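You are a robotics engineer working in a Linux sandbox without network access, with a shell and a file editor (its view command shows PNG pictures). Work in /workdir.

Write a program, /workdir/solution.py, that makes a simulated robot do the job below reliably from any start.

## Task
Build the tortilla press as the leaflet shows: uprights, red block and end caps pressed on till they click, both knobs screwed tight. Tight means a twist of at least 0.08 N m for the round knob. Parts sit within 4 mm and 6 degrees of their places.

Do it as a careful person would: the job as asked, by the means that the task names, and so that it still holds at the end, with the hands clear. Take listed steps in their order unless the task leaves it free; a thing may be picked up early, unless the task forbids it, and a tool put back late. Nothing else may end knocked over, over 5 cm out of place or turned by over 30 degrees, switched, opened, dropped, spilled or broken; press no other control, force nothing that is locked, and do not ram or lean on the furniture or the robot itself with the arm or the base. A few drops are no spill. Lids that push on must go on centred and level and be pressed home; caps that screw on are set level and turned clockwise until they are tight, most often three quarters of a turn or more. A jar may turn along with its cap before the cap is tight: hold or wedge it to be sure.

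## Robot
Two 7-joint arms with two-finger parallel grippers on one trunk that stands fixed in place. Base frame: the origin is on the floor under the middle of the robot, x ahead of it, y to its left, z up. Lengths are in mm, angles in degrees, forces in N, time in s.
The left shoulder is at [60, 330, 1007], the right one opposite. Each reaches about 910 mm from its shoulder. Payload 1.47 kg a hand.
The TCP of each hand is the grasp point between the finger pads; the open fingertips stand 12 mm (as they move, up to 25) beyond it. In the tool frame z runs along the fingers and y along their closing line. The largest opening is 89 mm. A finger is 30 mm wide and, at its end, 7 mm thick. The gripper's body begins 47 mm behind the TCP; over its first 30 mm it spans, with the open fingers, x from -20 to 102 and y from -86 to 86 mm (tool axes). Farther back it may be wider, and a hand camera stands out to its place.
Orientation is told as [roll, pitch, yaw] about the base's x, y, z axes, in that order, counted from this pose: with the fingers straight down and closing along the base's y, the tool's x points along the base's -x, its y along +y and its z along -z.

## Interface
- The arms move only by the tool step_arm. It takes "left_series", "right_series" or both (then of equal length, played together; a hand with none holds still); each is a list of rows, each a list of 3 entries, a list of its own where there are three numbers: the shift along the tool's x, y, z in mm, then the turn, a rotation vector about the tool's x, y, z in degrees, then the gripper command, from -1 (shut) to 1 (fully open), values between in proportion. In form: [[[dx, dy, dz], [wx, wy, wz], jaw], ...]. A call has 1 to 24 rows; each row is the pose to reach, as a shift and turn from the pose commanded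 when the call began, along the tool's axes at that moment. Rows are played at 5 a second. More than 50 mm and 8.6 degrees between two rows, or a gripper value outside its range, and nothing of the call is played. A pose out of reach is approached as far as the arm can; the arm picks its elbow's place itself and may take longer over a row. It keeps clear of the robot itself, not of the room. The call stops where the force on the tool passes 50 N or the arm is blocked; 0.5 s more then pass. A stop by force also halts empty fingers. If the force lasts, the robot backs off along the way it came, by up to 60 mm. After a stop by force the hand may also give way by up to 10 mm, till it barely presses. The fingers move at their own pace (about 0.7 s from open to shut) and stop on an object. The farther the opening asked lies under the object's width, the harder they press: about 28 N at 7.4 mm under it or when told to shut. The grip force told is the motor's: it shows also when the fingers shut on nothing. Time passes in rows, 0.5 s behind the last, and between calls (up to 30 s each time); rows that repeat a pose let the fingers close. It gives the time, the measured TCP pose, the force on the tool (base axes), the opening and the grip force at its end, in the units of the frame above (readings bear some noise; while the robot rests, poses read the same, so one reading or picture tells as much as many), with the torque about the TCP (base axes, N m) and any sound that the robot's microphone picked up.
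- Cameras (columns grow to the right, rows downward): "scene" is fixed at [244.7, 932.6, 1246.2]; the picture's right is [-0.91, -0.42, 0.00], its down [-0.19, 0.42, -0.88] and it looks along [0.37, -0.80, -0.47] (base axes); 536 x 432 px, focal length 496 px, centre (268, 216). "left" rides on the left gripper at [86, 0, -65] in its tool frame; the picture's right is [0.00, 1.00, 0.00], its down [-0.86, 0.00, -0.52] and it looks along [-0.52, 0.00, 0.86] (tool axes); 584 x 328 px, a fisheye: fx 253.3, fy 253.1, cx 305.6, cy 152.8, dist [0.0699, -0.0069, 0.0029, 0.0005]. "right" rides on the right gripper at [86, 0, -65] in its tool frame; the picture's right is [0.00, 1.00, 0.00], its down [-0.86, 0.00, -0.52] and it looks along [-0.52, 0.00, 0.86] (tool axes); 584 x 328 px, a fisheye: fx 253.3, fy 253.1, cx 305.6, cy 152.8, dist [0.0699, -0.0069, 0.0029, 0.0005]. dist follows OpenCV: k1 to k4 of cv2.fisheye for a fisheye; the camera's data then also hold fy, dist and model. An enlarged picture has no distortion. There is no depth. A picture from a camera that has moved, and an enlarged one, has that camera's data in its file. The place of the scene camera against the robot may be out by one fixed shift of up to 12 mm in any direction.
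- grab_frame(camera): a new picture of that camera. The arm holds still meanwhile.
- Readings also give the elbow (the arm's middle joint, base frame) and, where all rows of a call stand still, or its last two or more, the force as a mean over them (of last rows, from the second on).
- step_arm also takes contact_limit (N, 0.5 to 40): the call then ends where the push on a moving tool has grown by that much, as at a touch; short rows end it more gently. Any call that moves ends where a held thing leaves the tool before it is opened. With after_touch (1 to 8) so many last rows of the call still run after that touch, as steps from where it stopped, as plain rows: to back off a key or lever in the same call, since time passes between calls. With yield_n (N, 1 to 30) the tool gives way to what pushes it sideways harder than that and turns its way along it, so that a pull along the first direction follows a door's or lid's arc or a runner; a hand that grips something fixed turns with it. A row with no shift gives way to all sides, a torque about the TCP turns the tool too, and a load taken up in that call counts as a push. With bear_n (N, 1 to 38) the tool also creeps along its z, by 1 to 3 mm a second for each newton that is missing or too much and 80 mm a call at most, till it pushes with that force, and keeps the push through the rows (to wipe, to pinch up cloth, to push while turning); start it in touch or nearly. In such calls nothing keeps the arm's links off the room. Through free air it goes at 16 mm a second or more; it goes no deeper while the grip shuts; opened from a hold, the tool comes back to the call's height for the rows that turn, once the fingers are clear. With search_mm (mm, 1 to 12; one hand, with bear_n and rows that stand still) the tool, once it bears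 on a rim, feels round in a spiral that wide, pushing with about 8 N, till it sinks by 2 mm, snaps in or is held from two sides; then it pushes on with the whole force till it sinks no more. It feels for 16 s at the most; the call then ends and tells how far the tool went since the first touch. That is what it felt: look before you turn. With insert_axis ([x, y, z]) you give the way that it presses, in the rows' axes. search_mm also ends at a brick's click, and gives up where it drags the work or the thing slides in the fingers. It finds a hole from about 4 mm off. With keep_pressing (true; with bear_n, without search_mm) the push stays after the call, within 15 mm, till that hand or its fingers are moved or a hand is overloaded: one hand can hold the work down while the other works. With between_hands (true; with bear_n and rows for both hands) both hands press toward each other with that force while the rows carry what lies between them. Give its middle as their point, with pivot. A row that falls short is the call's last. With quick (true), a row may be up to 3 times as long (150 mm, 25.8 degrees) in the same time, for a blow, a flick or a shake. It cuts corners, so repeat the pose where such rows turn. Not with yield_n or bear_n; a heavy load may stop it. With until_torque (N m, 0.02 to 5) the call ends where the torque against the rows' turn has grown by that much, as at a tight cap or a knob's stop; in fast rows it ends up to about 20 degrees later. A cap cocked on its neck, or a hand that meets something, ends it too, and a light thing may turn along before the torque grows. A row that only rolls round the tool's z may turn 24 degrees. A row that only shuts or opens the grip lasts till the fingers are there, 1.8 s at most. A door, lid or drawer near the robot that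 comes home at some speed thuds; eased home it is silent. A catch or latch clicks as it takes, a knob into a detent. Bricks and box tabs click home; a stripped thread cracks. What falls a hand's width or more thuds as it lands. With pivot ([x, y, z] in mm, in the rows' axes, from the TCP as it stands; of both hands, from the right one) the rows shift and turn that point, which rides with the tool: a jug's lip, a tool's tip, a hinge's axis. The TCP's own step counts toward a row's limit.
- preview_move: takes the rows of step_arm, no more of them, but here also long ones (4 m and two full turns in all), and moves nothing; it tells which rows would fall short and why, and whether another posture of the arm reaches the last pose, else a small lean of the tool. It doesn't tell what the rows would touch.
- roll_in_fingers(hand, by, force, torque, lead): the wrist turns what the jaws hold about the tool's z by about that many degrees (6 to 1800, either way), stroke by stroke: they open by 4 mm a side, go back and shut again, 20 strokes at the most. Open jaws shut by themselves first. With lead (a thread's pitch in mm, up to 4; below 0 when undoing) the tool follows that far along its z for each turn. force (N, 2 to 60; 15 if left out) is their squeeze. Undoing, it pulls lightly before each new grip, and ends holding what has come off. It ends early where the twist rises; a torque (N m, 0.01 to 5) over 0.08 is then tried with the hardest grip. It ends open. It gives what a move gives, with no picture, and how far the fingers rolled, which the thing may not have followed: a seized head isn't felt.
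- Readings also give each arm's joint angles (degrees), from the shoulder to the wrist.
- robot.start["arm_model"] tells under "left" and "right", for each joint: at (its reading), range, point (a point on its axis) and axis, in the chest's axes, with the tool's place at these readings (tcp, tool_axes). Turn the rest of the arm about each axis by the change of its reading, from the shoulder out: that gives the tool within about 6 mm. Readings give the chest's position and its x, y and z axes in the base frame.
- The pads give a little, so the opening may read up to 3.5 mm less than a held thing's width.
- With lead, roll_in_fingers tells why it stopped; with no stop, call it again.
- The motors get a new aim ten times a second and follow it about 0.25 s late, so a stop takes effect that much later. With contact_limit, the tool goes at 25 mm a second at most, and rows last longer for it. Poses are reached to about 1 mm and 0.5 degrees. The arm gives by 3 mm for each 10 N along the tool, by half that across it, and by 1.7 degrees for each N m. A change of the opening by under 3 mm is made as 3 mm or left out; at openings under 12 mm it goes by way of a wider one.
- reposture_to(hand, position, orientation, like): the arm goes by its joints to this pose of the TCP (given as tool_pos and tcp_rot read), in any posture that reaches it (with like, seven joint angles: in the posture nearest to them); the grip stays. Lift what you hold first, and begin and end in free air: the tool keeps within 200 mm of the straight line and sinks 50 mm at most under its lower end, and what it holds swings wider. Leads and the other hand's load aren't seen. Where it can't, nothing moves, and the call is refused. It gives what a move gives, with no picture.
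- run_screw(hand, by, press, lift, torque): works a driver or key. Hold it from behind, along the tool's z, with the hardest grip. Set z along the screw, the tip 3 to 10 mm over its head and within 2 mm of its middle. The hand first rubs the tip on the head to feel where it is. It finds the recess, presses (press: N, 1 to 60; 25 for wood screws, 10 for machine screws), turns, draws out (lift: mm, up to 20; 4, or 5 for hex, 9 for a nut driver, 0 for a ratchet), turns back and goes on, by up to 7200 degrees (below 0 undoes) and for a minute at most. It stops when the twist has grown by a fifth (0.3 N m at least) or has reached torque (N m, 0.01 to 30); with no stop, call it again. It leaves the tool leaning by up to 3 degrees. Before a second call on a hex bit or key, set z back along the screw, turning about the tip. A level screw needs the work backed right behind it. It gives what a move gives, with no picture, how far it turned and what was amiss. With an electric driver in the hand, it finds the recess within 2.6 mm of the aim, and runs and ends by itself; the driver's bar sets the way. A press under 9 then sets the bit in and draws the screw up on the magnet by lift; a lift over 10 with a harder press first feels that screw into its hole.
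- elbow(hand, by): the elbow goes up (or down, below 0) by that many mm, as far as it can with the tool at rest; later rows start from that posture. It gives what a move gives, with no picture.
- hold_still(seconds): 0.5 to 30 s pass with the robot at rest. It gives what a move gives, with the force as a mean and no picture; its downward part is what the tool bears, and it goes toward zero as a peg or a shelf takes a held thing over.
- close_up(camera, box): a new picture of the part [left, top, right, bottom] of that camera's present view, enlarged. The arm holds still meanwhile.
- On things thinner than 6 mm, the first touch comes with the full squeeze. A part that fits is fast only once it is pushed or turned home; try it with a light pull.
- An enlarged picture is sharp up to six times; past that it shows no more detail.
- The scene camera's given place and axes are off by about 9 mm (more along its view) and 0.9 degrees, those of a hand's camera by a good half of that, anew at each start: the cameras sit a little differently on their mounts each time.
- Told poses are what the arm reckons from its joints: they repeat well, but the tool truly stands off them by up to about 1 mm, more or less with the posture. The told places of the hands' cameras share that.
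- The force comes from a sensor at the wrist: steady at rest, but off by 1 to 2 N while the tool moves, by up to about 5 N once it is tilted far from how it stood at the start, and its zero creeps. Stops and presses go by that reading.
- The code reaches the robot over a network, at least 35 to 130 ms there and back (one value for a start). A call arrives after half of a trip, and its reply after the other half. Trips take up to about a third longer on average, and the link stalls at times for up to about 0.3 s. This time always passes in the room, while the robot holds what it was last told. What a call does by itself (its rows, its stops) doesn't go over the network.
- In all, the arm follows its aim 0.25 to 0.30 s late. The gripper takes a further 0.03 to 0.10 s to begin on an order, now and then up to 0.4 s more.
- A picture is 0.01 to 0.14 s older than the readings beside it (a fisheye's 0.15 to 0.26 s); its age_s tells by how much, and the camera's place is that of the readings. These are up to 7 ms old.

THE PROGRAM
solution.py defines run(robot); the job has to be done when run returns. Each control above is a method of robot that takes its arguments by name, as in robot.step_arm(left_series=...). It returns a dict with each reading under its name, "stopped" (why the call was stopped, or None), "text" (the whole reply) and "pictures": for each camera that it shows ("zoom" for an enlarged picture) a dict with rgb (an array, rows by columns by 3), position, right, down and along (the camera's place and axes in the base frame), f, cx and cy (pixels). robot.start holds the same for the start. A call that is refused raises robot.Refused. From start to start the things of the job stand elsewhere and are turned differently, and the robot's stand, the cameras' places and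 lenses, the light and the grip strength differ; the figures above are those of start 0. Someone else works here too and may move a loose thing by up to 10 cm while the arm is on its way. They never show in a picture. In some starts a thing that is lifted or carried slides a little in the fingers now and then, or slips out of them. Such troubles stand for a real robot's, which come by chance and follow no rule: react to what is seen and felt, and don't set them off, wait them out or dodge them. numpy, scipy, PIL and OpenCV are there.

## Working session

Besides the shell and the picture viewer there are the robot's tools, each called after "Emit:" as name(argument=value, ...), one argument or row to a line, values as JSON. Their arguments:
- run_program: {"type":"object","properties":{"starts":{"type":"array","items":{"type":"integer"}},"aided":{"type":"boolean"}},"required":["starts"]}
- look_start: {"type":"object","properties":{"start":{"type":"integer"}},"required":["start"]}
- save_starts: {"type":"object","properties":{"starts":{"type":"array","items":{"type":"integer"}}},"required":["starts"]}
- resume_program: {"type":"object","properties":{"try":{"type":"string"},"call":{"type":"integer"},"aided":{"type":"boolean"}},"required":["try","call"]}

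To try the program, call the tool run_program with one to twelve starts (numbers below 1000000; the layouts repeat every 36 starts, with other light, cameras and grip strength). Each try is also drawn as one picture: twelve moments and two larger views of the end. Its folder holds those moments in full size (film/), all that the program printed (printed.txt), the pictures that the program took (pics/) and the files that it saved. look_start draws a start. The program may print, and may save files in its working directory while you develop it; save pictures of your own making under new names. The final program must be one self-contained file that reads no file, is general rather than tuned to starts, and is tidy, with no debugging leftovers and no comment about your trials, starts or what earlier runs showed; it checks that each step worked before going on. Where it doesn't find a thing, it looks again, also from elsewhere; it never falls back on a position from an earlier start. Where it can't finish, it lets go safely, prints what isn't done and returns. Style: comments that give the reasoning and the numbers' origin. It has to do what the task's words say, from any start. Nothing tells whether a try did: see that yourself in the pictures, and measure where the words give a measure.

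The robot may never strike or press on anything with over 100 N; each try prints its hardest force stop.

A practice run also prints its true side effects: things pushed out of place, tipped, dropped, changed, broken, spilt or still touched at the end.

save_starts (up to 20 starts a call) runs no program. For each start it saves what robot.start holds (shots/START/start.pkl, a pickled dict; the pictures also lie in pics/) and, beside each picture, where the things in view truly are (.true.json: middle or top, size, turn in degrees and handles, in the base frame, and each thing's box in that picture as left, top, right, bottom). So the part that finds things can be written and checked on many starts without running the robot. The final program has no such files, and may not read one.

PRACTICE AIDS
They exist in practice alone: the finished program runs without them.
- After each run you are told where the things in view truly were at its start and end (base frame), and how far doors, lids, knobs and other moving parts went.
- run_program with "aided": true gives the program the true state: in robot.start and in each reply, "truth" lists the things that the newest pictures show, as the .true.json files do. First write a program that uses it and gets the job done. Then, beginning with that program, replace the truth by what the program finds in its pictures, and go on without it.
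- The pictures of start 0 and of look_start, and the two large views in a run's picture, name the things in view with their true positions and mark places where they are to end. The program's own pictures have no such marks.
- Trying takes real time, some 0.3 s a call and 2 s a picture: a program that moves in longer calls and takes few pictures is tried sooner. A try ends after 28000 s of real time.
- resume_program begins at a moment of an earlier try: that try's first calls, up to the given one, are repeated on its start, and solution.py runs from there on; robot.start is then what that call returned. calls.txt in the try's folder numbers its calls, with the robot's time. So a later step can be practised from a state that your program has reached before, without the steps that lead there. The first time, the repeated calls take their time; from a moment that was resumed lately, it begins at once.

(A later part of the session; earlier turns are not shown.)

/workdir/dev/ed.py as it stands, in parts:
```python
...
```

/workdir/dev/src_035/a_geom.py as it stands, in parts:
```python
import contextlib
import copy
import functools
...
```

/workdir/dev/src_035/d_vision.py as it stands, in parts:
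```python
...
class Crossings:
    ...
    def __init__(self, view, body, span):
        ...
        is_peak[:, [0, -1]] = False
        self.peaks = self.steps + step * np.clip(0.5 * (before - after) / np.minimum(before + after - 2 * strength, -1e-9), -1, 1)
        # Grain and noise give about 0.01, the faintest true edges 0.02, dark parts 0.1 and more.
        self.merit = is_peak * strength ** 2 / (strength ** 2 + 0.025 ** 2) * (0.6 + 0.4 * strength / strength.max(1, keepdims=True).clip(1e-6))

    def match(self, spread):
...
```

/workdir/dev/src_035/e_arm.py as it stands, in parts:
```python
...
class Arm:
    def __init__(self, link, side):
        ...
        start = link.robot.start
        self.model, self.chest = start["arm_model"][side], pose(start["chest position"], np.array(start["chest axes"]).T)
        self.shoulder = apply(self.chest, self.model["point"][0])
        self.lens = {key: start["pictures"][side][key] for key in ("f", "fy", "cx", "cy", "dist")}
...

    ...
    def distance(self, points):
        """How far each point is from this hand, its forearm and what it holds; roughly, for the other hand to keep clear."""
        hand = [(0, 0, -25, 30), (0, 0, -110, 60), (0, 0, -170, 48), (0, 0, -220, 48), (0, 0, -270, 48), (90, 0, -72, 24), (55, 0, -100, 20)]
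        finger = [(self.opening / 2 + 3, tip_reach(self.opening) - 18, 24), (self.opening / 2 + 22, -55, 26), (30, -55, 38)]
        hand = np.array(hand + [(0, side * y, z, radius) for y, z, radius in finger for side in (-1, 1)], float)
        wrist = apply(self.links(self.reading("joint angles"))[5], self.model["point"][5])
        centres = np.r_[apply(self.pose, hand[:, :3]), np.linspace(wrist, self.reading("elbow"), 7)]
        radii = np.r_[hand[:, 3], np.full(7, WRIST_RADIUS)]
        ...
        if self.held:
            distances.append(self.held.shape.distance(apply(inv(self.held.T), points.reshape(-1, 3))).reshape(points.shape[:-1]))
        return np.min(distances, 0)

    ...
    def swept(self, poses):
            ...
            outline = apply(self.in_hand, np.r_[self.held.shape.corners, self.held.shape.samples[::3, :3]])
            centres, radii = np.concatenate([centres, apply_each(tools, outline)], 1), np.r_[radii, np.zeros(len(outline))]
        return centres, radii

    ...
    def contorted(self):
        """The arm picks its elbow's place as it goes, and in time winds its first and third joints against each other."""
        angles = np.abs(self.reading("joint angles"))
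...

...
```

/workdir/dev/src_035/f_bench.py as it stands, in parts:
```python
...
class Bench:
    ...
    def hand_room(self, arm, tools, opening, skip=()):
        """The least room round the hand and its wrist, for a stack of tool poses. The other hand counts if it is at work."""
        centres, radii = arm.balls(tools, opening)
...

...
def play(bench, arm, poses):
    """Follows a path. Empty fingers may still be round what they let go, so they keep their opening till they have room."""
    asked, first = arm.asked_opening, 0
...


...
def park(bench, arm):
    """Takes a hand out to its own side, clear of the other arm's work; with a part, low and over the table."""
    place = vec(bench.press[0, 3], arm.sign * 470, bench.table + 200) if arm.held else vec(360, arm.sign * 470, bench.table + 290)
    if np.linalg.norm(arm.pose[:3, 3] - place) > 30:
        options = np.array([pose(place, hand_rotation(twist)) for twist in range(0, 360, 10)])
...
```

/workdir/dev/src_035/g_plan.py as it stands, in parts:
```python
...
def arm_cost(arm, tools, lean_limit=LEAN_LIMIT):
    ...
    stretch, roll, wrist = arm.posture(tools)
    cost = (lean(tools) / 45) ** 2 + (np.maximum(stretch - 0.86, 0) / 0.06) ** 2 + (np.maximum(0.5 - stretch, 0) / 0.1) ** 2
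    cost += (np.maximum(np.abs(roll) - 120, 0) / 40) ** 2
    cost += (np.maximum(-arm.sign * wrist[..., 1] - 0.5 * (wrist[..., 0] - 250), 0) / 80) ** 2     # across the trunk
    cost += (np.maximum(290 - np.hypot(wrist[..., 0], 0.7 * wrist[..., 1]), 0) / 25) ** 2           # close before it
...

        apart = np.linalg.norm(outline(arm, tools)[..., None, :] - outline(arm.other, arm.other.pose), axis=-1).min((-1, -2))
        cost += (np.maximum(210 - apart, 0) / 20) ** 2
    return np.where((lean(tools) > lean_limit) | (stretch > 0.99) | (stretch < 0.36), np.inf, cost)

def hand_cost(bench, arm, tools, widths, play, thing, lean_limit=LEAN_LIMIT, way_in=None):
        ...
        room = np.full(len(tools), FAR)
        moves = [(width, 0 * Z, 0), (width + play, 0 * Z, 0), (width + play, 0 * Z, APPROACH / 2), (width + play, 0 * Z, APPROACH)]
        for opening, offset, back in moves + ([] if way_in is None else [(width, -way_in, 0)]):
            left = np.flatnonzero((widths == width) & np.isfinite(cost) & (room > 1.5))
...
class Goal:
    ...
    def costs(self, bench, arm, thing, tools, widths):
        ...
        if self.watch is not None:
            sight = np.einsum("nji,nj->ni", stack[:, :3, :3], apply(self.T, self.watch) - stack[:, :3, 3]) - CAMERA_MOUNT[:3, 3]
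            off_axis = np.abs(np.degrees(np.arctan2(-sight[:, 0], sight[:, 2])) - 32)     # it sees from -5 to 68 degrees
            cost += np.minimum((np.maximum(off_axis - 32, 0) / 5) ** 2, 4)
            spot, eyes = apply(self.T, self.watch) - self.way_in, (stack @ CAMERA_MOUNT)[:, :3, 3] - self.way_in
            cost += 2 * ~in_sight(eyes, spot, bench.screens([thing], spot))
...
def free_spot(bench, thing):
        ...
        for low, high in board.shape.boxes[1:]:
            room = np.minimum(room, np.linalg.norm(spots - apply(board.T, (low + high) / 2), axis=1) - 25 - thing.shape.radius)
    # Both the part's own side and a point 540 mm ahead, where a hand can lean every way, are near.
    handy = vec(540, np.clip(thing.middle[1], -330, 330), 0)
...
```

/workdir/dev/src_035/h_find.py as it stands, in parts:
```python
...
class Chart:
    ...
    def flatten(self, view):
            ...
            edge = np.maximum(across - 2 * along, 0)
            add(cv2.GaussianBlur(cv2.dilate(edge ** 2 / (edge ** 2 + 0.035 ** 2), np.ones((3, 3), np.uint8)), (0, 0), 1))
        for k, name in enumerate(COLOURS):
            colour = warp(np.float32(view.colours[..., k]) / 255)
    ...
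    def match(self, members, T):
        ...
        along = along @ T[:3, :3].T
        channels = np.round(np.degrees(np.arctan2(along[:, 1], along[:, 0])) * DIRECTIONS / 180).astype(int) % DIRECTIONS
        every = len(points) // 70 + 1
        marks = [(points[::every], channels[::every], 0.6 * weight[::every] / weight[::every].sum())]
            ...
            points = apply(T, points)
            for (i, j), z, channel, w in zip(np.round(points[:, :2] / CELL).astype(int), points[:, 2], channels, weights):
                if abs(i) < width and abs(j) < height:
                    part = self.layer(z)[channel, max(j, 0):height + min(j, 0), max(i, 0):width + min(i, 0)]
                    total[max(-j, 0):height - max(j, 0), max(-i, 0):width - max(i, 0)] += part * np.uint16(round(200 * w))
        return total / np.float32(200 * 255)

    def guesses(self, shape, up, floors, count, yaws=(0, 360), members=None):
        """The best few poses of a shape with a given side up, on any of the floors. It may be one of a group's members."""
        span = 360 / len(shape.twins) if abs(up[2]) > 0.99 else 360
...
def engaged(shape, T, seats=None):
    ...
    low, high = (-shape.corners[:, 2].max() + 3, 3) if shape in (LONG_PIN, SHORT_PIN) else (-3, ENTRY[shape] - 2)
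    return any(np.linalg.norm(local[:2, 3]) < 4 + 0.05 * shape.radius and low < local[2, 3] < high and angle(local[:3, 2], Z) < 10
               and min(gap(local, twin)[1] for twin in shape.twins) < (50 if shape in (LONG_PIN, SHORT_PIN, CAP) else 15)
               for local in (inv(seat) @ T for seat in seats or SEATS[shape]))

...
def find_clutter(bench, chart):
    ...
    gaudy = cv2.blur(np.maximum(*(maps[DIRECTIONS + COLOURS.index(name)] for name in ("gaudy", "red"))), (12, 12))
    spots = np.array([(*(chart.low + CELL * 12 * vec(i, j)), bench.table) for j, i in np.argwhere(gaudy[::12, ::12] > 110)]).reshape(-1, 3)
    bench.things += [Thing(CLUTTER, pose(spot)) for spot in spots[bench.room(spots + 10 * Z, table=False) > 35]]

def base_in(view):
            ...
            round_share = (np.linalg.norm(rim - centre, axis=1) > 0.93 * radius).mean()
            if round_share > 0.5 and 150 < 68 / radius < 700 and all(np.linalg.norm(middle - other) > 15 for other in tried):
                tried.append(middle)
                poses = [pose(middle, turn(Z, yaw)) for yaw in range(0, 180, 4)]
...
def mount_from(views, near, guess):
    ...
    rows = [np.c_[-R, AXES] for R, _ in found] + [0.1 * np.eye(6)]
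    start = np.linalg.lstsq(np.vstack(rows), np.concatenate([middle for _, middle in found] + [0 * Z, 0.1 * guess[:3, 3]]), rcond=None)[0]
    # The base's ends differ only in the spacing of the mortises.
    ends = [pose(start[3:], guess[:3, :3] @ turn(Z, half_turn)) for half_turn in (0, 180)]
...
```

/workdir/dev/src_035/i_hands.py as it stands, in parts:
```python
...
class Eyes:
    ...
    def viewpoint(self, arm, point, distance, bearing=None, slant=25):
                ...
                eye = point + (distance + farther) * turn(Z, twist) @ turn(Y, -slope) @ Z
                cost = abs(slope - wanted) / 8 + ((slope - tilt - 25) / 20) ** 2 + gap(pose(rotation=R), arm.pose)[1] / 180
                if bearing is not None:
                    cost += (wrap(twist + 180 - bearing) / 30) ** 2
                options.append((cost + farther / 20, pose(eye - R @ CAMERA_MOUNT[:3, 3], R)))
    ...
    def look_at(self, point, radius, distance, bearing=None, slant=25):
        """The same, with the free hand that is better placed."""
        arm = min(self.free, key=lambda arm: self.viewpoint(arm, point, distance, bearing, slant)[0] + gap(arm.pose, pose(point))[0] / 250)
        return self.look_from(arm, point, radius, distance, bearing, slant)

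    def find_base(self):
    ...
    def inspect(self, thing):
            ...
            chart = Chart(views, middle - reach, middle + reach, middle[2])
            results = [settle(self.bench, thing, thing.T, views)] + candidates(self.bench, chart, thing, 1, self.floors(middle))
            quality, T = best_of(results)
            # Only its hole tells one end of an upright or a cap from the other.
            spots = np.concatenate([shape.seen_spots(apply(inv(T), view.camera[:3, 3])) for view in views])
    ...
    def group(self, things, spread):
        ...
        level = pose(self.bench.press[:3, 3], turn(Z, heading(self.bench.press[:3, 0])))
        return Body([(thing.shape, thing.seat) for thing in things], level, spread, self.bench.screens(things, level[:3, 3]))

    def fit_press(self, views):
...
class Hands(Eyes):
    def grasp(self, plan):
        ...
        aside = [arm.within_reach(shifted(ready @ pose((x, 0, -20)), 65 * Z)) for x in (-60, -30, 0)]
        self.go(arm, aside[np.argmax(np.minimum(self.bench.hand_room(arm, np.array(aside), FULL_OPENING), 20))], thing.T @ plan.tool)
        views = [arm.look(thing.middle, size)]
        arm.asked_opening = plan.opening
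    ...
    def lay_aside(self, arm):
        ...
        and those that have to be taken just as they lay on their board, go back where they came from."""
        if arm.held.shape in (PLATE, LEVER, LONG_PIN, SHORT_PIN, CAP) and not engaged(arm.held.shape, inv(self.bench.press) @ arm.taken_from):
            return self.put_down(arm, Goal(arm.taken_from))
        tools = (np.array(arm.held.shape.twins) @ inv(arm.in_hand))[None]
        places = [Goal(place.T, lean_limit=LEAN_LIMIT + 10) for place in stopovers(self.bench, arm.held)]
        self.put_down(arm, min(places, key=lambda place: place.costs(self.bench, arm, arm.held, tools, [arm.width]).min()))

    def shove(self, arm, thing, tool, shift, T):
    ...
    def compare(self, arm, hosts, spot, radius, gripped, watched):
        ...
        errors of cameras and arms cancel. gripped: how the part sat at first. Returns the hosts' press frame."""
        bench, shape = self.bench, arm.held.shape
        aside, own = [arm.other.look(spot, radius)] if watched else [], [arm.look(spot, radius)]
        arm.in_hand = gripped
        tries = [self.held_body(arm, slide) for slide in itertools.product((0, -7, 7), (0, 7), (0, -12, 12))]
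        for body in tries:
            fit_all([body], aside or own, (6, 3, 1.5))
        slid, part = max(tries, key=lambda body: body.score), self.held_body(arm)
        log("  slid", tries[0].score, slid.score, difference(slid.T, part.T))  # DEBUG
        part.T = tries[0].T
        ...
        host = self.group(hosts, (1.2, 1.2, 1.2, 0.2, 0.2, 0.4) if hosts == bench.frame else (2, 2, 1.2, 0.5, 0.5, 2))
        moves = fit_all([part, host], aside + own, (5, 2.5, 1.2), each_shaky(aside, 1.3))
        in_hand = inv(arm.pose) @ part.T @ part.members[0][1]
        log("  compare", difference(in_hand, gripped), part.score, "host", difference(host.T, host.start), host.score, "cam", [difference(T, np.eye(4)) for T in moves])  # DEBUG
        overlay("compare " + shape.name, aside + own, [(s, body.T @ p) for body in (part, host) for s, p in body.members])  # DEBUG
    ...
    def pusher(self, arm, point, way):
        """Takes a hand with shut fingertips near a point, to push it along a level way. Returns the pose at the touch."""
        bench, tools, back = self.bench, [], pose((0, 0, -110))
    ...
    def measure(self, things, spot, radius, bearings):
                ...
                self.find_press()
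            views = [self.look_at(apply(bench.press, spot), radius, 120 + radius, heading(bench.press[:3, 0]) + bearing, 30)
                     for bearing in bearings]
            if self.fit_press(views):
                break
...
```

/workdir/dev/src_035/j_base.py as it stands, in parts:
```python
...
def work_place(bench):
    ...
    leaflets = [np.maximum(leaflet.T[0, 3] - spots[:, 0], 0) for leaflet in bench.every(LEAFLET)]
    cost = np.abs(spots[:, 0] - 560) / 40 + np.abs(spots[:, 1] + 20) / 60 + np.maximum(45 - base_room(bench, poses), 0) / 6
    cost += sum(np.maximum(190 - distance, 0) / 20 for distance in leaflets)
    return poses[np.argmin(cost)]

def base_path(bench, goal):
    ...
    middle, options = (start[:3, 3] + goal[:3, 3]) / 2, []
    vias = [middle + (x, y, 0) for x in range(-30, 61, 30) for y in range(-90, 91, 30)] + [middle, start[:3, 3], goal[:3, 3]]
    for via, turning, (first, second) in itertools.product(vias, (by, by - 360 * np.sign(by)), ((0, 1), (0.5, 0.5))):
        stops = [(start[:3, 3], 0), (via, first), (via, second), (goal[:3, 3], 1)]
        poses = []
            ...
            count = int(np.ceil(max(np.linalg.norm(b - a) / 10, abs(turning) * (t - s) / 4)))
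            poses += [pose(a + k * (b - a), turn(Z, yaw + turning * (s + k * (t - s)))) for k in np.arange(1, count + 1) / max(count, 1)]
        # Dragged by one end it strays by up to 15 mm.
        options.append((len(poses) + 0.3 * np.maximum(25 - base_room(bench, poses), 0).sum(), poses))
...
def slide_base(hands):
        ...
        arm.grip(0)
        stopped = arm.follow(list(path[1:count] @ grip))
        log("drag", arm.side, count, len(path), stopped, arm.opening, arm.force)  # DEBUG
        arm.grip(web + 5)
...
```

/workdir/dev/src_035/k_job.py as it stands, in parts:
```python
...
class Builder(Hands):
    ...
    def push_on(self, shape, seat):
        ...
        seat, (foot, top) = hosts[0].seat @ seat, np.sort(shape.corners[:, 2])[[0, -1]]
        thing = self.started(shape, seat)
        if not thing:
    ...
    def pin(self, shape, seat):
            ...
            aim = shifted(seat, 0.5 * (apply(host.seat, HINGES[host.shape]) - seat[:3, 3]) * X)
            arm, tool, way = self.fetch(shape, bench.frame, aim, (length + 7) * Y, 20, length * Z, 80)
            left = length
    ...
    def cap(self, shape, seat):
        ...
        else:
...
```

```bash
cd /workdir; cat > /tmp/tidy.py <<'E'
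import sys; sys.path.insert(0, '/workdir/dev')
from ed import *
sub('a', 'import contextlib\n', '''"""Builds the tortilla press of the leaflet with two arms and their hands' cameras.

The parts are modelled as boxes and rods, and found by fitting the models' edges to enlarged pictures.
The base is first dragged to where both hands can work on it. Each part is then taken (laid down and taken anew,
or pushed, where it lies awkwardly), measured together with its seat from two sides, and put in by feel.
A step counts as done once its click is heard, its twist is felt or its part is measured in place.
"""
import contextlib
''')
sub('d', '''        self.peaks = self.steps + step * np.clip(0.5 * (before - after) / np.minimum(before + after - 2 * strength, -1e-9), -1, 1)
''', '''        bend = np.minimum(before + after - 2 * strength, -1e-9)
        self.peaks = self.steps + step * np.clip(0.5 * (before - after) / bend, -1, 1)
''')
sub('d', '''        self.merit = is_peak * strength ** 2 / (strength ** 2 + 0.025 ** 2) * (0.6 + 0.4 * strength / strength.max(1, keepdims=True).clip(1e-6))
''', '''        share = strength / strength.max(1, keepdims=True).clip(1e-6)
        self.merit = is_peak * strength ** 2 / (strength ** 2 + 0.025 ** 2) * (0.6 + 0.4 * share)
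''')
sub('e', '''        self.model, self.chest = start["arm_model"][side], pose(start["chest position"], np.array(start["chest axes"]).T)
''', '''        self.model = start["arm_model"][side]
        self.chest = pose(start["chest position"], np.array(start["chest axes"]).T)
''')
sub('e', '''How far each point is from this hand, its forearm and what it holds; roughly, for the other hand to keep clear.''', '''About how far each point is from this hand, its forearm and what it holds; they are taken as balls.''')
sub('e', '''        hand = [(0, 0, -25, 30), (0, 0, -110, 60), (0, 0, -170, 48), (0, 0, -220, 48), (0, 0, -270, 48), (90, 0, -72, 24), (55, 0, -100, 20)]
        finger = [(self.opening / 2 + 3, tip_reach(self.opening) - 18, 24), (self.opening / 2 + 22, -55, 26), (30, -55, 38)]
''', '''        hand = [(0, 0, -25, 30), (0, 0, -110, 60), (0, 0, -170, 48), (0, 0, -220, 48), (0, 0, -270, 48),
                (90, 0, -72, 24), (55, 0, -100, 20)]
        half = self.opening / 2
        finger = [(half + 3, tip_reach(self.opening) - 18, 24), (half + 22, -55, 26), (30, -55, 38)]
''')
sub('e', '''            distances.append(self.held.shape.distance(apply(inv(self.held.T), points.reshape(-1, 3))).reshape(points.shape[:-1]))
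''', '''            distances.append(self.held.shape.distance(apply(inv(self.held.T), points)))
''')
sub('e', '''            centres, radii = np.concatenate([centres, apply_each(tools, outline)], 1), np.r_[radii, np.zeros(len(outline))]
''', '''            centres = np.concatenate([centres, apply_each(tools, outline)], 1)
            radii = np.r_[radii, np.zeros(len(outline))]
''')
sub('e', '''The arm picks its elbow's place as it goes, and in time winds its first and third joints against each other.''', '''The arm picks its elbow's place as it goes, and in time winds its joints against each other.''')
sub('f', '''The least room round the hand and its wrist, for a stack of tool poses. The other hand counts if it is at work.''', '''The least room round the hand and its wrist, for a stack of tool poses. The other hand counts if at work.''')
sub('f', '''Follows a path. Empty fingers may still be round what they let go, so they keep their opening till they have room.''', '''Follows a path. Empty fingers may still be round what they let go, so they stay as they are till clear.''')
sub('f', '''    place = vec(bench.press[0, 3], arm.sign * 470, bench.table + 200) if arm.held else vec(360, arm.sign * 470, bench.table + 290)
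''', '''    ahead, up = (bench.press[0, 3], 200) if arm.held else (360, 290)
    place = vec(ahead, arm.sign * 470, bench.table + up)
''')
sub('g', '''    cost = (lean(tools) / 45) ** 2 + (np.maximum(stretch - 0.86, 0) / 0.06) ** 2 + (np.maximum(0.5 - stretch, 0) / 0.1) ** 2
    cost += (np.maximum(np.abs(roll) - 120, 0) / 40) ** 2
''', '''    cost = (lean(tools) / 45) ** 2 + (np.maximum(np.abs(roll) - 120, 0) / 40) ** 2
    cost += (np.maximum(stretch - 0.86, 0) / 0.06) ** 2 + (np.maximum(0.5 - stretch, 0) / 0.1) ** 2
''')
sub('g', '''        apart = np.linalg.norm(outline(arm, tools)[..., None, :] - outline(arm.other, arm.other.pose), axis=-1).min((-1, -2))
''', '''        between = outline(arm, tools)[..., None, :] - outline(arm.other, arm.other.pose)
        apart = np.linalg.norm(between, axis=-1).min((-1, -2))
''')
sub('g', '''        moves = [(width, 0 * Z, 0), (width + play, 0 * Z, 0), (width + play, 0 * Z, APPROACH / 2), (width + play, 0 * Z, APPROACH)]
''', '''        moves = [(width, 0 * Z, 0)] + [(width + play, 0 * Z, back) for back in (0, APPROACH / 2, APPROACH)]
''')
sub('g', '''            sight = np.einsum("nji,nj->ni", stack[:, :3, :3], apply(self.T, self.watch) - stack[:, :3, 3]) - CAMERA_MOUNT[:3, 3]
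            off_axis = np.abs(np.degrees(np.arctan2(-sight[:, 0], sight[:, 2])) - 32)     # it sees from -5 to 68 degrees
''', '''            point = apply(self.T, self.watch)
            sight = np.einsum("nji,nj->ni", stack[:, :3, :3], point - stack[:, :3, 3]) - CAMERA_MOUNT[:3, 3]
            # The camera sees from -5 to 68 degrees off the fingers' line.
            off_axis = np.abs(np.degrees(np.arctan2(-sight[:, 0], sight[:, 2])) - 32)
''')
sub('g', '''spot, eyes = apply(self.T, self.watch) - self.way_in,''', '''spot, eyes = point - self.way_in,''')
sub('g', '''            room = np.minimum(room, np.linalg.norm(spots - apply(board.T, (low + high) / 2), axis=1) - 25 - thing.shape.radius)
''', '''            fitting = apply(board.T, (low + high) / 2)
            room = np.minimum(room, np.linalg.norm(spots - fitting, axis=1) - 25 - thing.shape.radius)
''')
sub('h', '''            add(cv2.GaussianBlur(cv2.dilate(edge ** 2 / (edge ** 2 + 0.035 ** 2), np.ones((3, 3), np.uint8)), (0, 0), 1))
''', '''            edge = edge ** 2 / (edge ** 2 + 0.035 ** 2)
            add(cv2.GaussianBlur(cv2.dilate(edge, np.ones((3, 3), np.uint8)), (0, 0), 1))
''')
sub('h', '''        channels = np.round(np.degrees(np.arctan2(along[:, 1], along[:, 0])) * DIRECTIONS / 180).astype(int) % DIRECTIONS
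''', '''        channels = np.round(heading(along.T) * DIRECTIONS / 180).astype(int) % DIRECTIONS
''')
sub('h', '''            for (i, j), z, channel, w in zip(np.round(points[:, :2] / CELL).astype(int), points[:, 2], channels, weights):
''', '''            cells = np.round(points[:, :2] / CELL).astype(int)
            for (i, j), z, channel, w in zip(cells, points[:, 2], channels, weights):
''')
sub('h', '''                    total[max(-j, 0):height - max(j, 0), max(-i, 0):width - max(i, 0)] += part * np.uint16(round(200 * w))
''', '''                    weight = np.uint16(round(200 * w))
                    total[max(-j, 0):height - max(j, 0), max(-i, 0):width - max(i, 0)] += part * weight
''')
sub('h', '''The best few poses of a shape with a given side up, on any of the floors. It may be one of a group's members.''', '''The best few poses of a shape with a given side up, on any of the floors; alone, or with other members.''')
between('h', '''    return any(np.linalg.norm(local[:2, 3]) < 4''', '''               for local in (inv(seat)''', '''    twist = 50 if shape in (LONG_PIN, SHORT_PIN, CAP) else 15
    return any(np.linalg.norm(local[:2, 3]) < 4 + 0.05 * shape.radius and low < local[2, 3] < high
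               and angle(local[:3, 2], Z) < 10 and min(gap(local, twin)[1] for twin in shape.twins) < twist
''')
sub('h', '''    spots = np.array([(*(chart.low + CELL * 12 * vec(i, j)), bench.table) for j, i in np.argwhere(gaudy[::12, ::12] > 110)]).reshape(-1, 3)
''', '''    cells = np.argwhere(gaudy[::12, ::12] > 110)[:, ::-1]
    spots = np.c_[chart.low + CELL * 12 * cells, np.full(len(cells), bench.table)]
''')
sub('h', '''            if round_share > 0.5 and 150 < 68 / radius < 700 and all(np.linalg.norm(middle - other) > 15 for other in tried):
''', '''            fresh = all(np.linalg.norm(middle - other) > 15 for other in tried)
            if round_share > 0.5 and 150 < 68 / radius < 700 and fresh:
''')
sub('h', '''    start = np.linalg.lstsq(np.vstack(rows), np.concatenate([middle for _, middle in found] + [0 * Z, 0.1 * guess[:3, 3]]), rcond=None)[0]
''', '''    values = [middle for _, middle in found] + [0 * Z, 0.1 * guess[:3, 3]]
    start = np.linalg.lstsq(np.vstack(rows), np.concatenate(values), rcond=None)[0]
''')
sub('i', '''                cost = abs(slope - wanted) / 8 + ((slope - tilt - 25) / 20) ** 2 + gap(pose(rotation=R), arm.pose)[1] / 180
''', '''                cost = abs(slope - wanted) / 8 + ((slope - tilt - 25) / 20) ** 2
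                cost += gap(pose(rotation=R), arm.pose)[1] / 180
''')
sub('i', '''        arm = min(self.free, key=lambda arm: self.viewpoint(arm, point, distance, bearing, slant)[0] + gap(arm.pose, pose(point))[0] / 250)
        return self.look_from(arm, point, radius, distance, bearing, slant)
''', '''        def cost(arm):
            return self.viewpoint(arm, point, distance, bearing, slant)[0] + gap(arm.pose, pose(point))[0] / 250

        return self.look_from(min(self.free, key=cost), point, radius, distance, bearing, slant)
''')
sub('i', '''            results = [settle(self.bench, thing, thing.T, views)] + candidates(self.bench, chart, thing, 1, self.floors(middle))
''', '''            results = [settle(self.bench, thing, thing.T, views)]
            results += candidates(self.bench, chart, thing, 1, self.floors(middle))
''')
sub('i', '''        return Body([(thing.shape, thing.seat) for thing in things], level, spread, self.bench.screens(things, level[:3, 3]))
''', '''        members = [(thing.shape, thing.seat) for thing in things]
        return Body(members, level, spread, self.bench.screens(things, level[:3, 3]))
''')
sub('i', '''        self.go(arm, aside[np.argmax(np.minimum(self.bench.hand_room(arm, np.array(aside), FULL_OPENING), 20))], thing.T @ plan.tool)
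''', '''        room = np.minimum(self.bench.hand_room(arm, np.array(aside), FULL_OPENING), 20)
        self.go(arm, aside[np.argmax(room)], thing.T @ plan.tool)
''')
sub('i', '''        if arm.held.shape in (PLATE, LEVER, LONG_PIN, SHORT_PIN, CAP) and not engaged(arm.held.shape, inv(self.bench.press) @ arm.taken_from):
            return self.put_down(arm, Goal(arm.taken_from))
        tools = (np.array(arm.held.shape.twins) @ inv(arm.in_hand))[None]
        places = [Goal(place.T, lean_limit=LEAN_LIMIT + 10) for place in stopovers(self.bench, arm.held)]
        self.put_down(arm, min(places, key=lambda place: place.costs(self.bench, arm, arm.held, tools, [arm.width]).min()))
''', '''        bench, shape = self.bench, arm.held.shape
        from_press = engaged(shape, inv(bench.press) @ arm.taken_from)
        if shape in (PLATE, LEVER, LONG_PIN, SHORT_PIN, CAP) and not from_press:
            return self.put_down(arm, Goal(arm.taken_from))
        tools = (np.array(shape.twins) @ inv(arm.in_hand))[None]
        places = [Goal(place.T, lean_limit=LEAN_LIMIT + 10) for place in stopovers(bench, arm.held)]
        self.put_down(arm, min(places, key=lambda place: place.costs(bench, arm, arm.held, tools, [arm.width]).min()))
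''')
sub('i', '''Takes a hand with shut fingertips near a point, to push it along a level way. Returns the pose at the touch.''', '''Takes shut fingertips near a point, to push it along a level way. Returns the tool's pose at the touch.''')
sub('i', '''            views = [self.look_at(apply(bench.press, spot), radius, 120 + radius, heading(bench.press[:3, 0]) + bearing, 30)
                     for bearing in bearings]
''', '''            point, yaw = apply(bench.press, spot), heading(bench.press[:3, 0])
            views = [self.look_at(point, radius, 120 + radius, yaw + bearing, 30) for bearing in bearings]
''')
sub('i', '''        moves = fit_all([part, host], aside + own''', '''        fit_all([part, host], aside + own''')
sub('i', ''', "cam", [difference(T, np.eye(4)) for T in moves])''', ''')''')
sub('j', '''    cost = np.abs(spots[:, 0] - 560) / 40 + np.abs(spots[:, 1] + 20) / 60 + np.maximum(45 - base_room(bench, poses), 0) / 6
''', '''    cost = np.abs(spots[:, 0] - 560) / 40 + np.abs(spots[:, 1] + 20) / 60
    cost += np.maximum(45 - base_room(bench, poses), 0) / 6
''')
sub('j', '''    vias = [middle + (x, y, 0) for x in range(-30, 61, 30) for y in range(-90, 91, 30)] + [middle, start[:3, 3], goal[:3, 3]]
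''', '''    vias = [middle + (x, y, 0) for x in range(-30, 61, 30) for y in range(-90, 91, 30)]
    vias += [middle, start[:3, 3], goal[:3, 3]]
''')
sub('j', '''            poses += [pose(a + k * (b - a), turn(Z, yaw + turning * (s + k * (t - s)))) for k in np.arange(1, count + 1) / max(count, 1)]
''', '''            shares = np.arange(1, count + 1) / max(count, 1)
            poses += [pose(a + k * (b - a), turn(Z, yaw + turning * (s + k * (t - s)))) for k in shares]
''')
sub('j', '''        stopped = arm.follow(list(path[1:count] @ grip))
        log("drag", arm.side, count, len(path), stopped, arm''', '''        arm.follow(list(path[1:count] @ grip))     # if it is stopped short, the next look tells where
        log("drag", arm.side, count, len(path), hands.link.last["stopped"], arm''')
sub('k', '''            usual = [f"the {which} {shape.name}" for which in ("first", "second")] if KIT[shape] > 1 else [f"the {shape.name}"]
''', '''            usual = [f"the {which}{shape.name}" for which in (("first ", "second ") if KIT[shape] > 1 else ("",))]
''')
between('k', '''        order = ((CHEEK''', '''        for shape, step in order''', '''        order = ((CHEEK, self.push_on), (POST, self.push_on), (PLATE, self.lay), (LONG_PIN, self.pin),
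                 (BLOCK, self.push_on), (LEVER, self.lay), (SHORT_PIN, self.pin), (CAP, self.cap), (KNOB, self.knob))
''')
sub('k', 'self.started(CAP, seat)', 'self.started(shape, seat)')
sub('k', 'self.fetch(CAP, bench.frame', 'self.fetch(shape, bench.frame')
sub('k', 'self.started(KNOB, stud)', 'self.started(shape, stud)')
sub('k', 'self.fetch(KNOB, [host]', 'self.fetch(shape, [host]')
E
python3 /tmp/tidy.py
cat > dev/wrap.py <<'E'
import ast, glob, io, tokenize
for f in sorted(glob.glob('/workdir/src/*.py')):
    text = open(f).read(); before = ast.dump(ast.parse(text)); lines = text.split("\n")
    cands, stack = {}, []
    for t in tokenize.generate_tokens(io.StringIO(text).readline):
        if t.type == tokenize.OP and t.string in "([{": stack.append(t.end[1])
        elif t.type == tokenize.OP and t.string in ")]}": stack.pop()
        elif stack and t.string == ",": cands.setdefault(t.start[0], []).append((len(stack), 1, t.end[1], stack[-1]))
        elif stack and t.string in ("for", "+", "if"): cands.setdefault(t.start[0], []).append((len(stack), {"for": 0, "if": 0.5, "+": 2}[t.string], t.start[1], stack[-1]))
    for k, l in enumerate(lines):
        if len(l) > 120 and not l.endswith("# DEBUG"):
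            ok = [(d, kind, -col, ind) for d, kind, col, ind in cands.get(k + 1, []) if l[col:].strip() and len(l[:col].rstrip()) <= 120 and ind + len(l[col:].strip()) <= 120]
            if not ok: print("CANNOT", f, k + 1, l.strip()[:60]); continue
            d, kind = min(ok)[:2]
            ok = [o for o in ok if o[:2] == (d, kind)]
            _, _, col, ind = max(ok) if kind == 0 else min(ok, key=lambda o: abs(-o[2] - 0.75 * len(l)))
            lines[k] = l[:-col].rstrip() + "\n" + " " * ind + l[-col:].strip(); print(lines[k])
    new = "\n".join(lines); assert ast.dump(ast.parse(new)) == before; open(f, "w").write(new)
E
python3 dev/wrap.py; python3 dev/lint.py
```

```text
         CAP: [pose((HINGE_X, POST_Y + 9, LEVER_HINGE_Z), ALONG_PIN),
               pose((-HINGE_X, CHEEK_Y + 9, PLATE_HINGE_Z), ALONG_PIN)],
        for x, y0, y1, z0, z1 in ((15, 0, 7, -40, 0), (8, 7, 13, -45, -7), (14, 3, 20, -75, -39),
                                  (12, 15, 45, -75, -48)):
    finger += [(0, corner_y - 8, corner_z - 2, 9, 0.4),
               (0, (corner_y + half + 21) / 2, (corner_z + tip - 62) / 2, 9, 0.4)]
            b = -H @ np.ravel([difference(body.T, body.start) for body in bodies]
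                              + [difference(T, np.eye(4)) for T in moves])
                J = np.hstack([by_body * (c.body is body) for body in bodies]
                              + [by_camera * (c.view in group) for group, _ in shaky])
            return np.r_[difference(self.tool_at(angles), T) * (0.1, 0.1, 0.1, 0.5, 0.5, 0.5),
                         (angles - easy) * weights, tight / 60]
            self.link.call("reposture_to", hand=self.side, position=T[:3, 3].tolist(), orientation=orientation,
                           like=angles.tolist())
        level = [pose(start[:3, 3] + s * (T - start)[:3, 3],
                      hand_rotation(twist + s * by, swing + s * (last_swing - swing)))
        room = [bench.hand_room(arm, np.array([arm.pose] + poses), opening)
                for opening in np.linspace(arm.opening, asked, 5)]
            pad = np.array([(x, width / 2 - 1.2, tip - z)
                            for x in np.arange(-13.5, 14, 3) for z in np.arange(1.5, 39, 3)])
            for point, a, past, side in itertools.product(points, range(0, 360, 15),
                                                          (-6, -3, 0, 3, 6.5, 12, 18), sides):
                plans.append(Plan(cost[k] + costs[a, k] + rest, arm, thing, tools[k], openings[k],
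                                  holds[k], grasps.widths[k], place))
    guesses = [guess
               for up in [*shape.rests, *shape.perches] for guess in chart.guesses(shape, up, floors, count + 2, yaws)]
    results = [settle(bench, thing, T, chart.views)
               for score, T in guesses[:4 * count + 4] if score > 0.65 * guesses[0][0]]
        phantom = any(kind is shape and np.linalg.norm(apply(T, shape.middle) - place) < 15
                      for kind, place in bench.phantoms)
        areas += [[self.centre[:2] + (x, y) for y in ys for x in (-110, 110)]
                  for ys in ((-110, 110), (330, 560), (-330, -560))]
            fits = [fit(members, T, chart.views, (5, 5, 1, 0.2, 0.2, 3), (8, 4, 2))
                    for _, T in guesses + [(0, bench.press)]]
        costs = [np.minimum(arm_cost(arm, tools), 99) + [max(gap(T, arm.pose)) / 100 for T in tools]
                 for arm in self.arms]
        score, bench.press = best_of(fit(alone(BASE), T, [view], (8, 8, 1, 0.2, 0.2, 4), (10, 5, 2), screens)
                                     for T in guesses)
undefined []
unused defs []
unused globals []
unused attrs set()
2716 lines; lengths over 120/130/140: [0, 0, 0]
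['for shape in KIT:   # a part that is taken to lie elsewhere might be run into, o']
```

```bash
cd /workdir; python3 - <<'E'
import sys; sys.path.insert(0, '/workdir/dev')
from ed import *
sub('h', '''    guesses = [guess
               for up in [*shape.rests, *shape.perches] for guess in chart.guesses(shape, up, floors, count + 2, yaws)]
''', '''    guesses = [guess for up in [*shape.rests, *shape.perches]
               for guess in chart.guesses(shape, up, floors, count + 2, yaws)]
''')
sub('h', '''    results = [settle(bench, thing, T, chart.views)
               for score, T in guesses[:4 * count + 4] if score > 0.65 * guesses[0][0]]
''', '''    results = [settle(bench, thing, T, chart.views) for score, T in guesses[:4 * count + 4]
               if score > 0.65 * guesses[0][0]]
''')
E
cat dev/t_smoke.py | head -60; python3 dev/build.py; ls dev
```

```text
exec(open('/workdir/dev/lib.py').read())
link,bench=offline(sorted(glob.glob('runs/029_start15/cp_*taken_plate*'))[2])
L,R=link.arms
def put(arm,p,r,q,o):
    link.last=dict(link.last); link.last.update({arm.side+'_tool_pos':p,arm.side+'_tcp_rot':r,arm.side+'_joint angles':q,arm.side+'_opening':o})
    link.last[arm.side+'_elbow']=apply(arm.links(np.array(q,float))[3],arm.model['point'][3])
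    if arm.held: arm.held.T=arm.pose@arm.in_hand
def call(name,**a):
    if name=='preview_move': return dict(text='ok')
    for arm in link.arms:
        rows=a.get(arm.side+'_series')
        if rows:
            T=arm.pose@pose(rows[-1][0],turn(rows[-1][1],1))
            steps=np.linalg.norm(np.diff([[0,0,0]]+[r[0] for r in rows],axis=0),axis=1)
            print('  ',arm.side,name,steps.round().astype(int).tolist(),'jaw',round(rows[0][2],2),pp(T))
            q=arm.angles_for(T)
            put(arm,T[:3,3],Rotation.from_matrix(T[:3,:3]@DOWN).as_euler('xyz',degrees=True),q,arm.opening if arm.held else (rows[-1][2]+1)*44.4)
    return dict(stopped=None,text='')
link.call=call
b=Builder(link,bench)
for watcher in (([595.7,-4.5,1028.8],[0.1,-30,105],[18,26,5,77,29,75,89]),([471.3,27.1,936.7],[-0.2,-30.1,60.3],[29,2,11,131,28,21,136])):
    put(L,[555.4,82.2,905.1],[0.4,0,95.1],[26,20,1,102,0,59,-58],44); put(R,*watcher,88.8)
    c,r=L.swept([L.pose]); print('room',(R.distance(c)-r).min(),'up',L.passes([shifted(L.pose,125*Z)]),'down',L.passes([shifted(L.pose,-45*Z)]))
    t0=time.time(); b.go(R,pose((500,70,960),hand_rotation(0))); print(time.time()-t0)
# fingers round a post
L.held=None; bench.things=[t for t in bench.things if t.shape is not PLATE]
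put(L,[360,470,1030],[0,0,150],[2,-32,-21,133,-11,77,-44],88.8)
post=bench.every(POST)[0]; T=pose(post.middle+(-25,0,40),turn(Y,-45)@DOWN); T=pose(post.middle+30*Z,turn(Z,heading(bench.press[:3,0])+90)@turn(Y,-45)@DOWN)@pose((0,0,-36))
put(R,T[:3,3],Rotation.from_matrix(T[:3,:3]@DOWN).as_euler('xyz',degrees=True),R.angles_for(T),46.5)
R.asked_opening=0
b.go(R,pose(post.middle+110*Z,hand_rotation(0)))
2909 lines
build.py
debug.py
ed.py
leaf0.png
leaf1.png
lg
lib.py
lib0.py
lint.py
m1.py
m2.py
m3.py
m4.py
m5.py
measure.py
mont.py
src_035
st.py
t_apart.py
t_base.py
t_cal.py
t_col.py
t_find.py
t_fing.py
t_fing2.py
t_plan.py
t_smoke.py
t_survey.py
truth.py
wrap.py
x1.py
x10.py
x11.py
x12.py
x2.py
x3.py
x4.py
x5.py
```

```bash
cd /workdir; cat dev/t_survey.py | head -30; timeout 300 python3 dev/t_smoke.py 2>&1 | tail -8 | cut -c1-160; python3 - <<'E'
import sys
sys.argv=['x']
exec(open('/workdir/dev/lib.py').read())
views,d=load_views('runs/014_start5/survey.pkl')
print(len(views), d.keys())
bench=Bench(); base=Thing(BASE,d['press']); base.seat=np.eye(4); bench.things.append(base); bench.table=d['press'][2,3]-34
vs=views[5:9]+views[13:17]
c=d['press'][:3,3]
t0=time.time()
chart=Chart(vs,c+(-310,-680,0),c+(460,680,0),bench.table+20)
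find_furniture(bench,chart)
for shape,count in KIT.items(): search(bench,chart,shape,count,bench.table+vec(0,5,10))
find_clutter(bench,chart)
print([(t.shape.name,round(getattr(t,'quality',0),2)) for t in bench.things],time.time()-t0)
print(engaged(CHEEK,SEATS[CHEEK][0]),engaged(CAP,SEATS[CAP][0]),engaged(KNOB,np.eye(4)))
print([n for n,_ in Builder.steps(type('B',(),dict(look_round=0,push_on=print,lay=print,pin=print,cap=print,knob=print,square=0))())])
E
```

```text
exec(open('/workdir/dev/lib.py').read())
import json
def log(*a): pass
for folder in sys.argv[1:]:
    folder='/workdir/runs/'+folder
    end=int(glob.glob(folder+'/ov_*_survey_a.jpg')[0].split('ov_')[1][:3])
    calls=[int(l.split()[0]) for l in open(folder+'/views.txt')]; calls=[c for c in calls if c<=end][-8:]
    views=list(run_views(folder,calls).values())
    cp=json.load(open(sorted(glob.glob(folder+'/cp_*.json'))[0]))
    bench=Bench(); bench.table=cp['table']; b=Thing(BASE,np.array(cp['things'][0][1])); b.seat=np.eye(4); bench.things.append(b)
    c=b.T[:3,3]
    chart=Chart(views,c+(-310,-680,0),c+(460,680,0),bench.table+20)
    find_furniture(bench,chart)
    print(folder[-11:],[pp(t.T) for t in bench.every(LEAFLET)])
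    for s,n in KIT.items(): search(bench,chart,s,n,bench.table+vec(0,5,10))
    known=[(globals()[n],np.array(T)) for n,T,_ in cp['things']]
    print('   ',' '.join(f"{t.shape.name}:{t.quality:.2f}/{min([np.linalg.norm(t.middle-apply(T,s.middle)) for s,T in known if s is t.shape]+[999]):.0f}" for t in bench.every(*KIT)), len(bench.every(*KIT)))
    overlay(f'/tmp/sv_{folder[-2:]}.jpg',[views[3],views[7]],[(t.shape,t.T) for t in bench.things],0.8)
travel: other arm in the way left
unwind left [26 20 1 102 0 59 -58] True
   right step_arm [39, 39, 39, 39, 39, 39, 39, 39, 39, 39, 39, 39, 39, 39, 39, 39, 39, 30, 30] jaw 1.0 [360 -470 1031.1][180 0 -140]
   left step_arm [36, 39, 39, 39, 39, 39, 39, 39, 39, 39, 39, 0] jaw -1.0 [556.9 470 941.1][180 0 -40]
   right step_arm [0, 37, 37, 37, 37, 37, 37, 37, 37, 37, 37, 37, 37, 37, 37, 37, 36, 36] jaw 1.0 [500 70 960][180 0 180]
1.0898585319519043
   right step_arm [27, 27] jaw 0.05 [566.1 -32.8 918.3][-180 45 -174.7]
   right step_arm [0, 4, 4, 4, 4, 4, 4, 4, 0] jaw -1.0 [591.5 -30.4 918.3][-180 0 -180]
17 dict_keys(['views', 'press', 'truth'])
search plate board ((0.57 0.69) (0.49 0.49) (0.42 0.36))
search lever board ((0.58 0.55) (0.41 0.31) (0.40 0.50))
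search leaflet ((0.71 0.72) (0.65 0.57) (0.61 0.59))
search plate ((0.79 0.75))
search lever ((0.80 0.70) (0.68 0.53) (0.67 0.54) (0.61 0.50) (0.61 0.11) (0.60 -0.39) (0.59 0.27) (0.58 -0.32))
search long pin ((0.79 0.59) (0.71 0.53) (0.69 0.06))
search short pin ((0.73 0.54) (0.73 0.37) (0.65 0.03))
search post ((0.80 0.81) (0.79 0.78) (0.79 0.76) (0.78 0.81) (0.78 0.81) (0.74 0.77) (0.65 0.36) (0.65 0.30) (0.65 0.57) (0.64 0.61) (0.63 0.10) (0.63 0.33))
search cheek ((0.87 0.80) (0.77 0.41) (0.77 0.41) (0.76 0.33) (0.72 0.87) (0.70 0.80) (0.69 0.81) (0.64 0.34) (0.64 0.21) (0.64 0.20) (0.63 -0.03) (0.63 0.31))
search block ((0.85 0.73) (0.74 0.62) (0.72 0.08) (0.72 0.49) (0.71 0.11) (0.70 0.53) (0.68 0.25) (0.68 0.10))
search knob ((0.96 0.78) (0.74 -0.34) (0.74 -0.80) (0.73 0.38) (0.73 0.33) (0.71 0.06) (0.71 -0.12) (0.70 0.21) (0.70 0.20) (0.70 0.84) (0.68 0.28) (0.65 0.45))
search cap ((0.89 0.68) (0.89 0.77) (0.85 0.69) (0.84 0.72) (0.76 0.65) (0.74 0.23) (0.74 0.66) (0.73 0.53) (0.60 0.23) (0.58 0.13) (0.58 0.51) (0.58 0.55))
[('base', 0), ('plate board', 0), ('lever board', 0), ('leaflet', 0), ('plate', np.float64(0.75)), ('lever', np.float64(0.7)), ('long pin', np.float64(0.59)), ('short pin', np.float64(0.54)), ('post', np.float64(0.81)), ('post', np.float64(0.78)), ('cheek', np.float64(0.87)), ('cheek', np.float64(0.81)), ('block', np.float64(0.73)), ('knob', np.float64(0.84)), ('knob', np.float64(0.78)), ('cap', np.float64(0.77)), ('cap', np.float64(0.69)), ('clutter', 0), ('clutter', 0), ('clutter', 0), ('clutter', 0), ('clutter', 0), ('clutter', 0), ('clutter', 0), ('clutter', 0), ('clutter', 0), ('clutter', 0), ('clutter', 0), ('clutter', 0), ('clutter', 0), ('clutter', 0), ('clutter', 0), ('clutter', 0), ('clutter', 0), ('clutter', 0), ('clutter', 0), ('clutter',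 0), ('clutter', 0), ('clutter', 0)] 38.989614963531494
True True False
['finding the kit', 'setting the base straight', 'the first cheek', 'the second cheek', 'the first post', 'the second post', 'the plate', 'the long pin', 'the block', 'the lever', 'the short pin', "the short pin's cap", "the long pin's cap", "the plate's knob", "the lever's knob", 'setting plate and lever straight']
```

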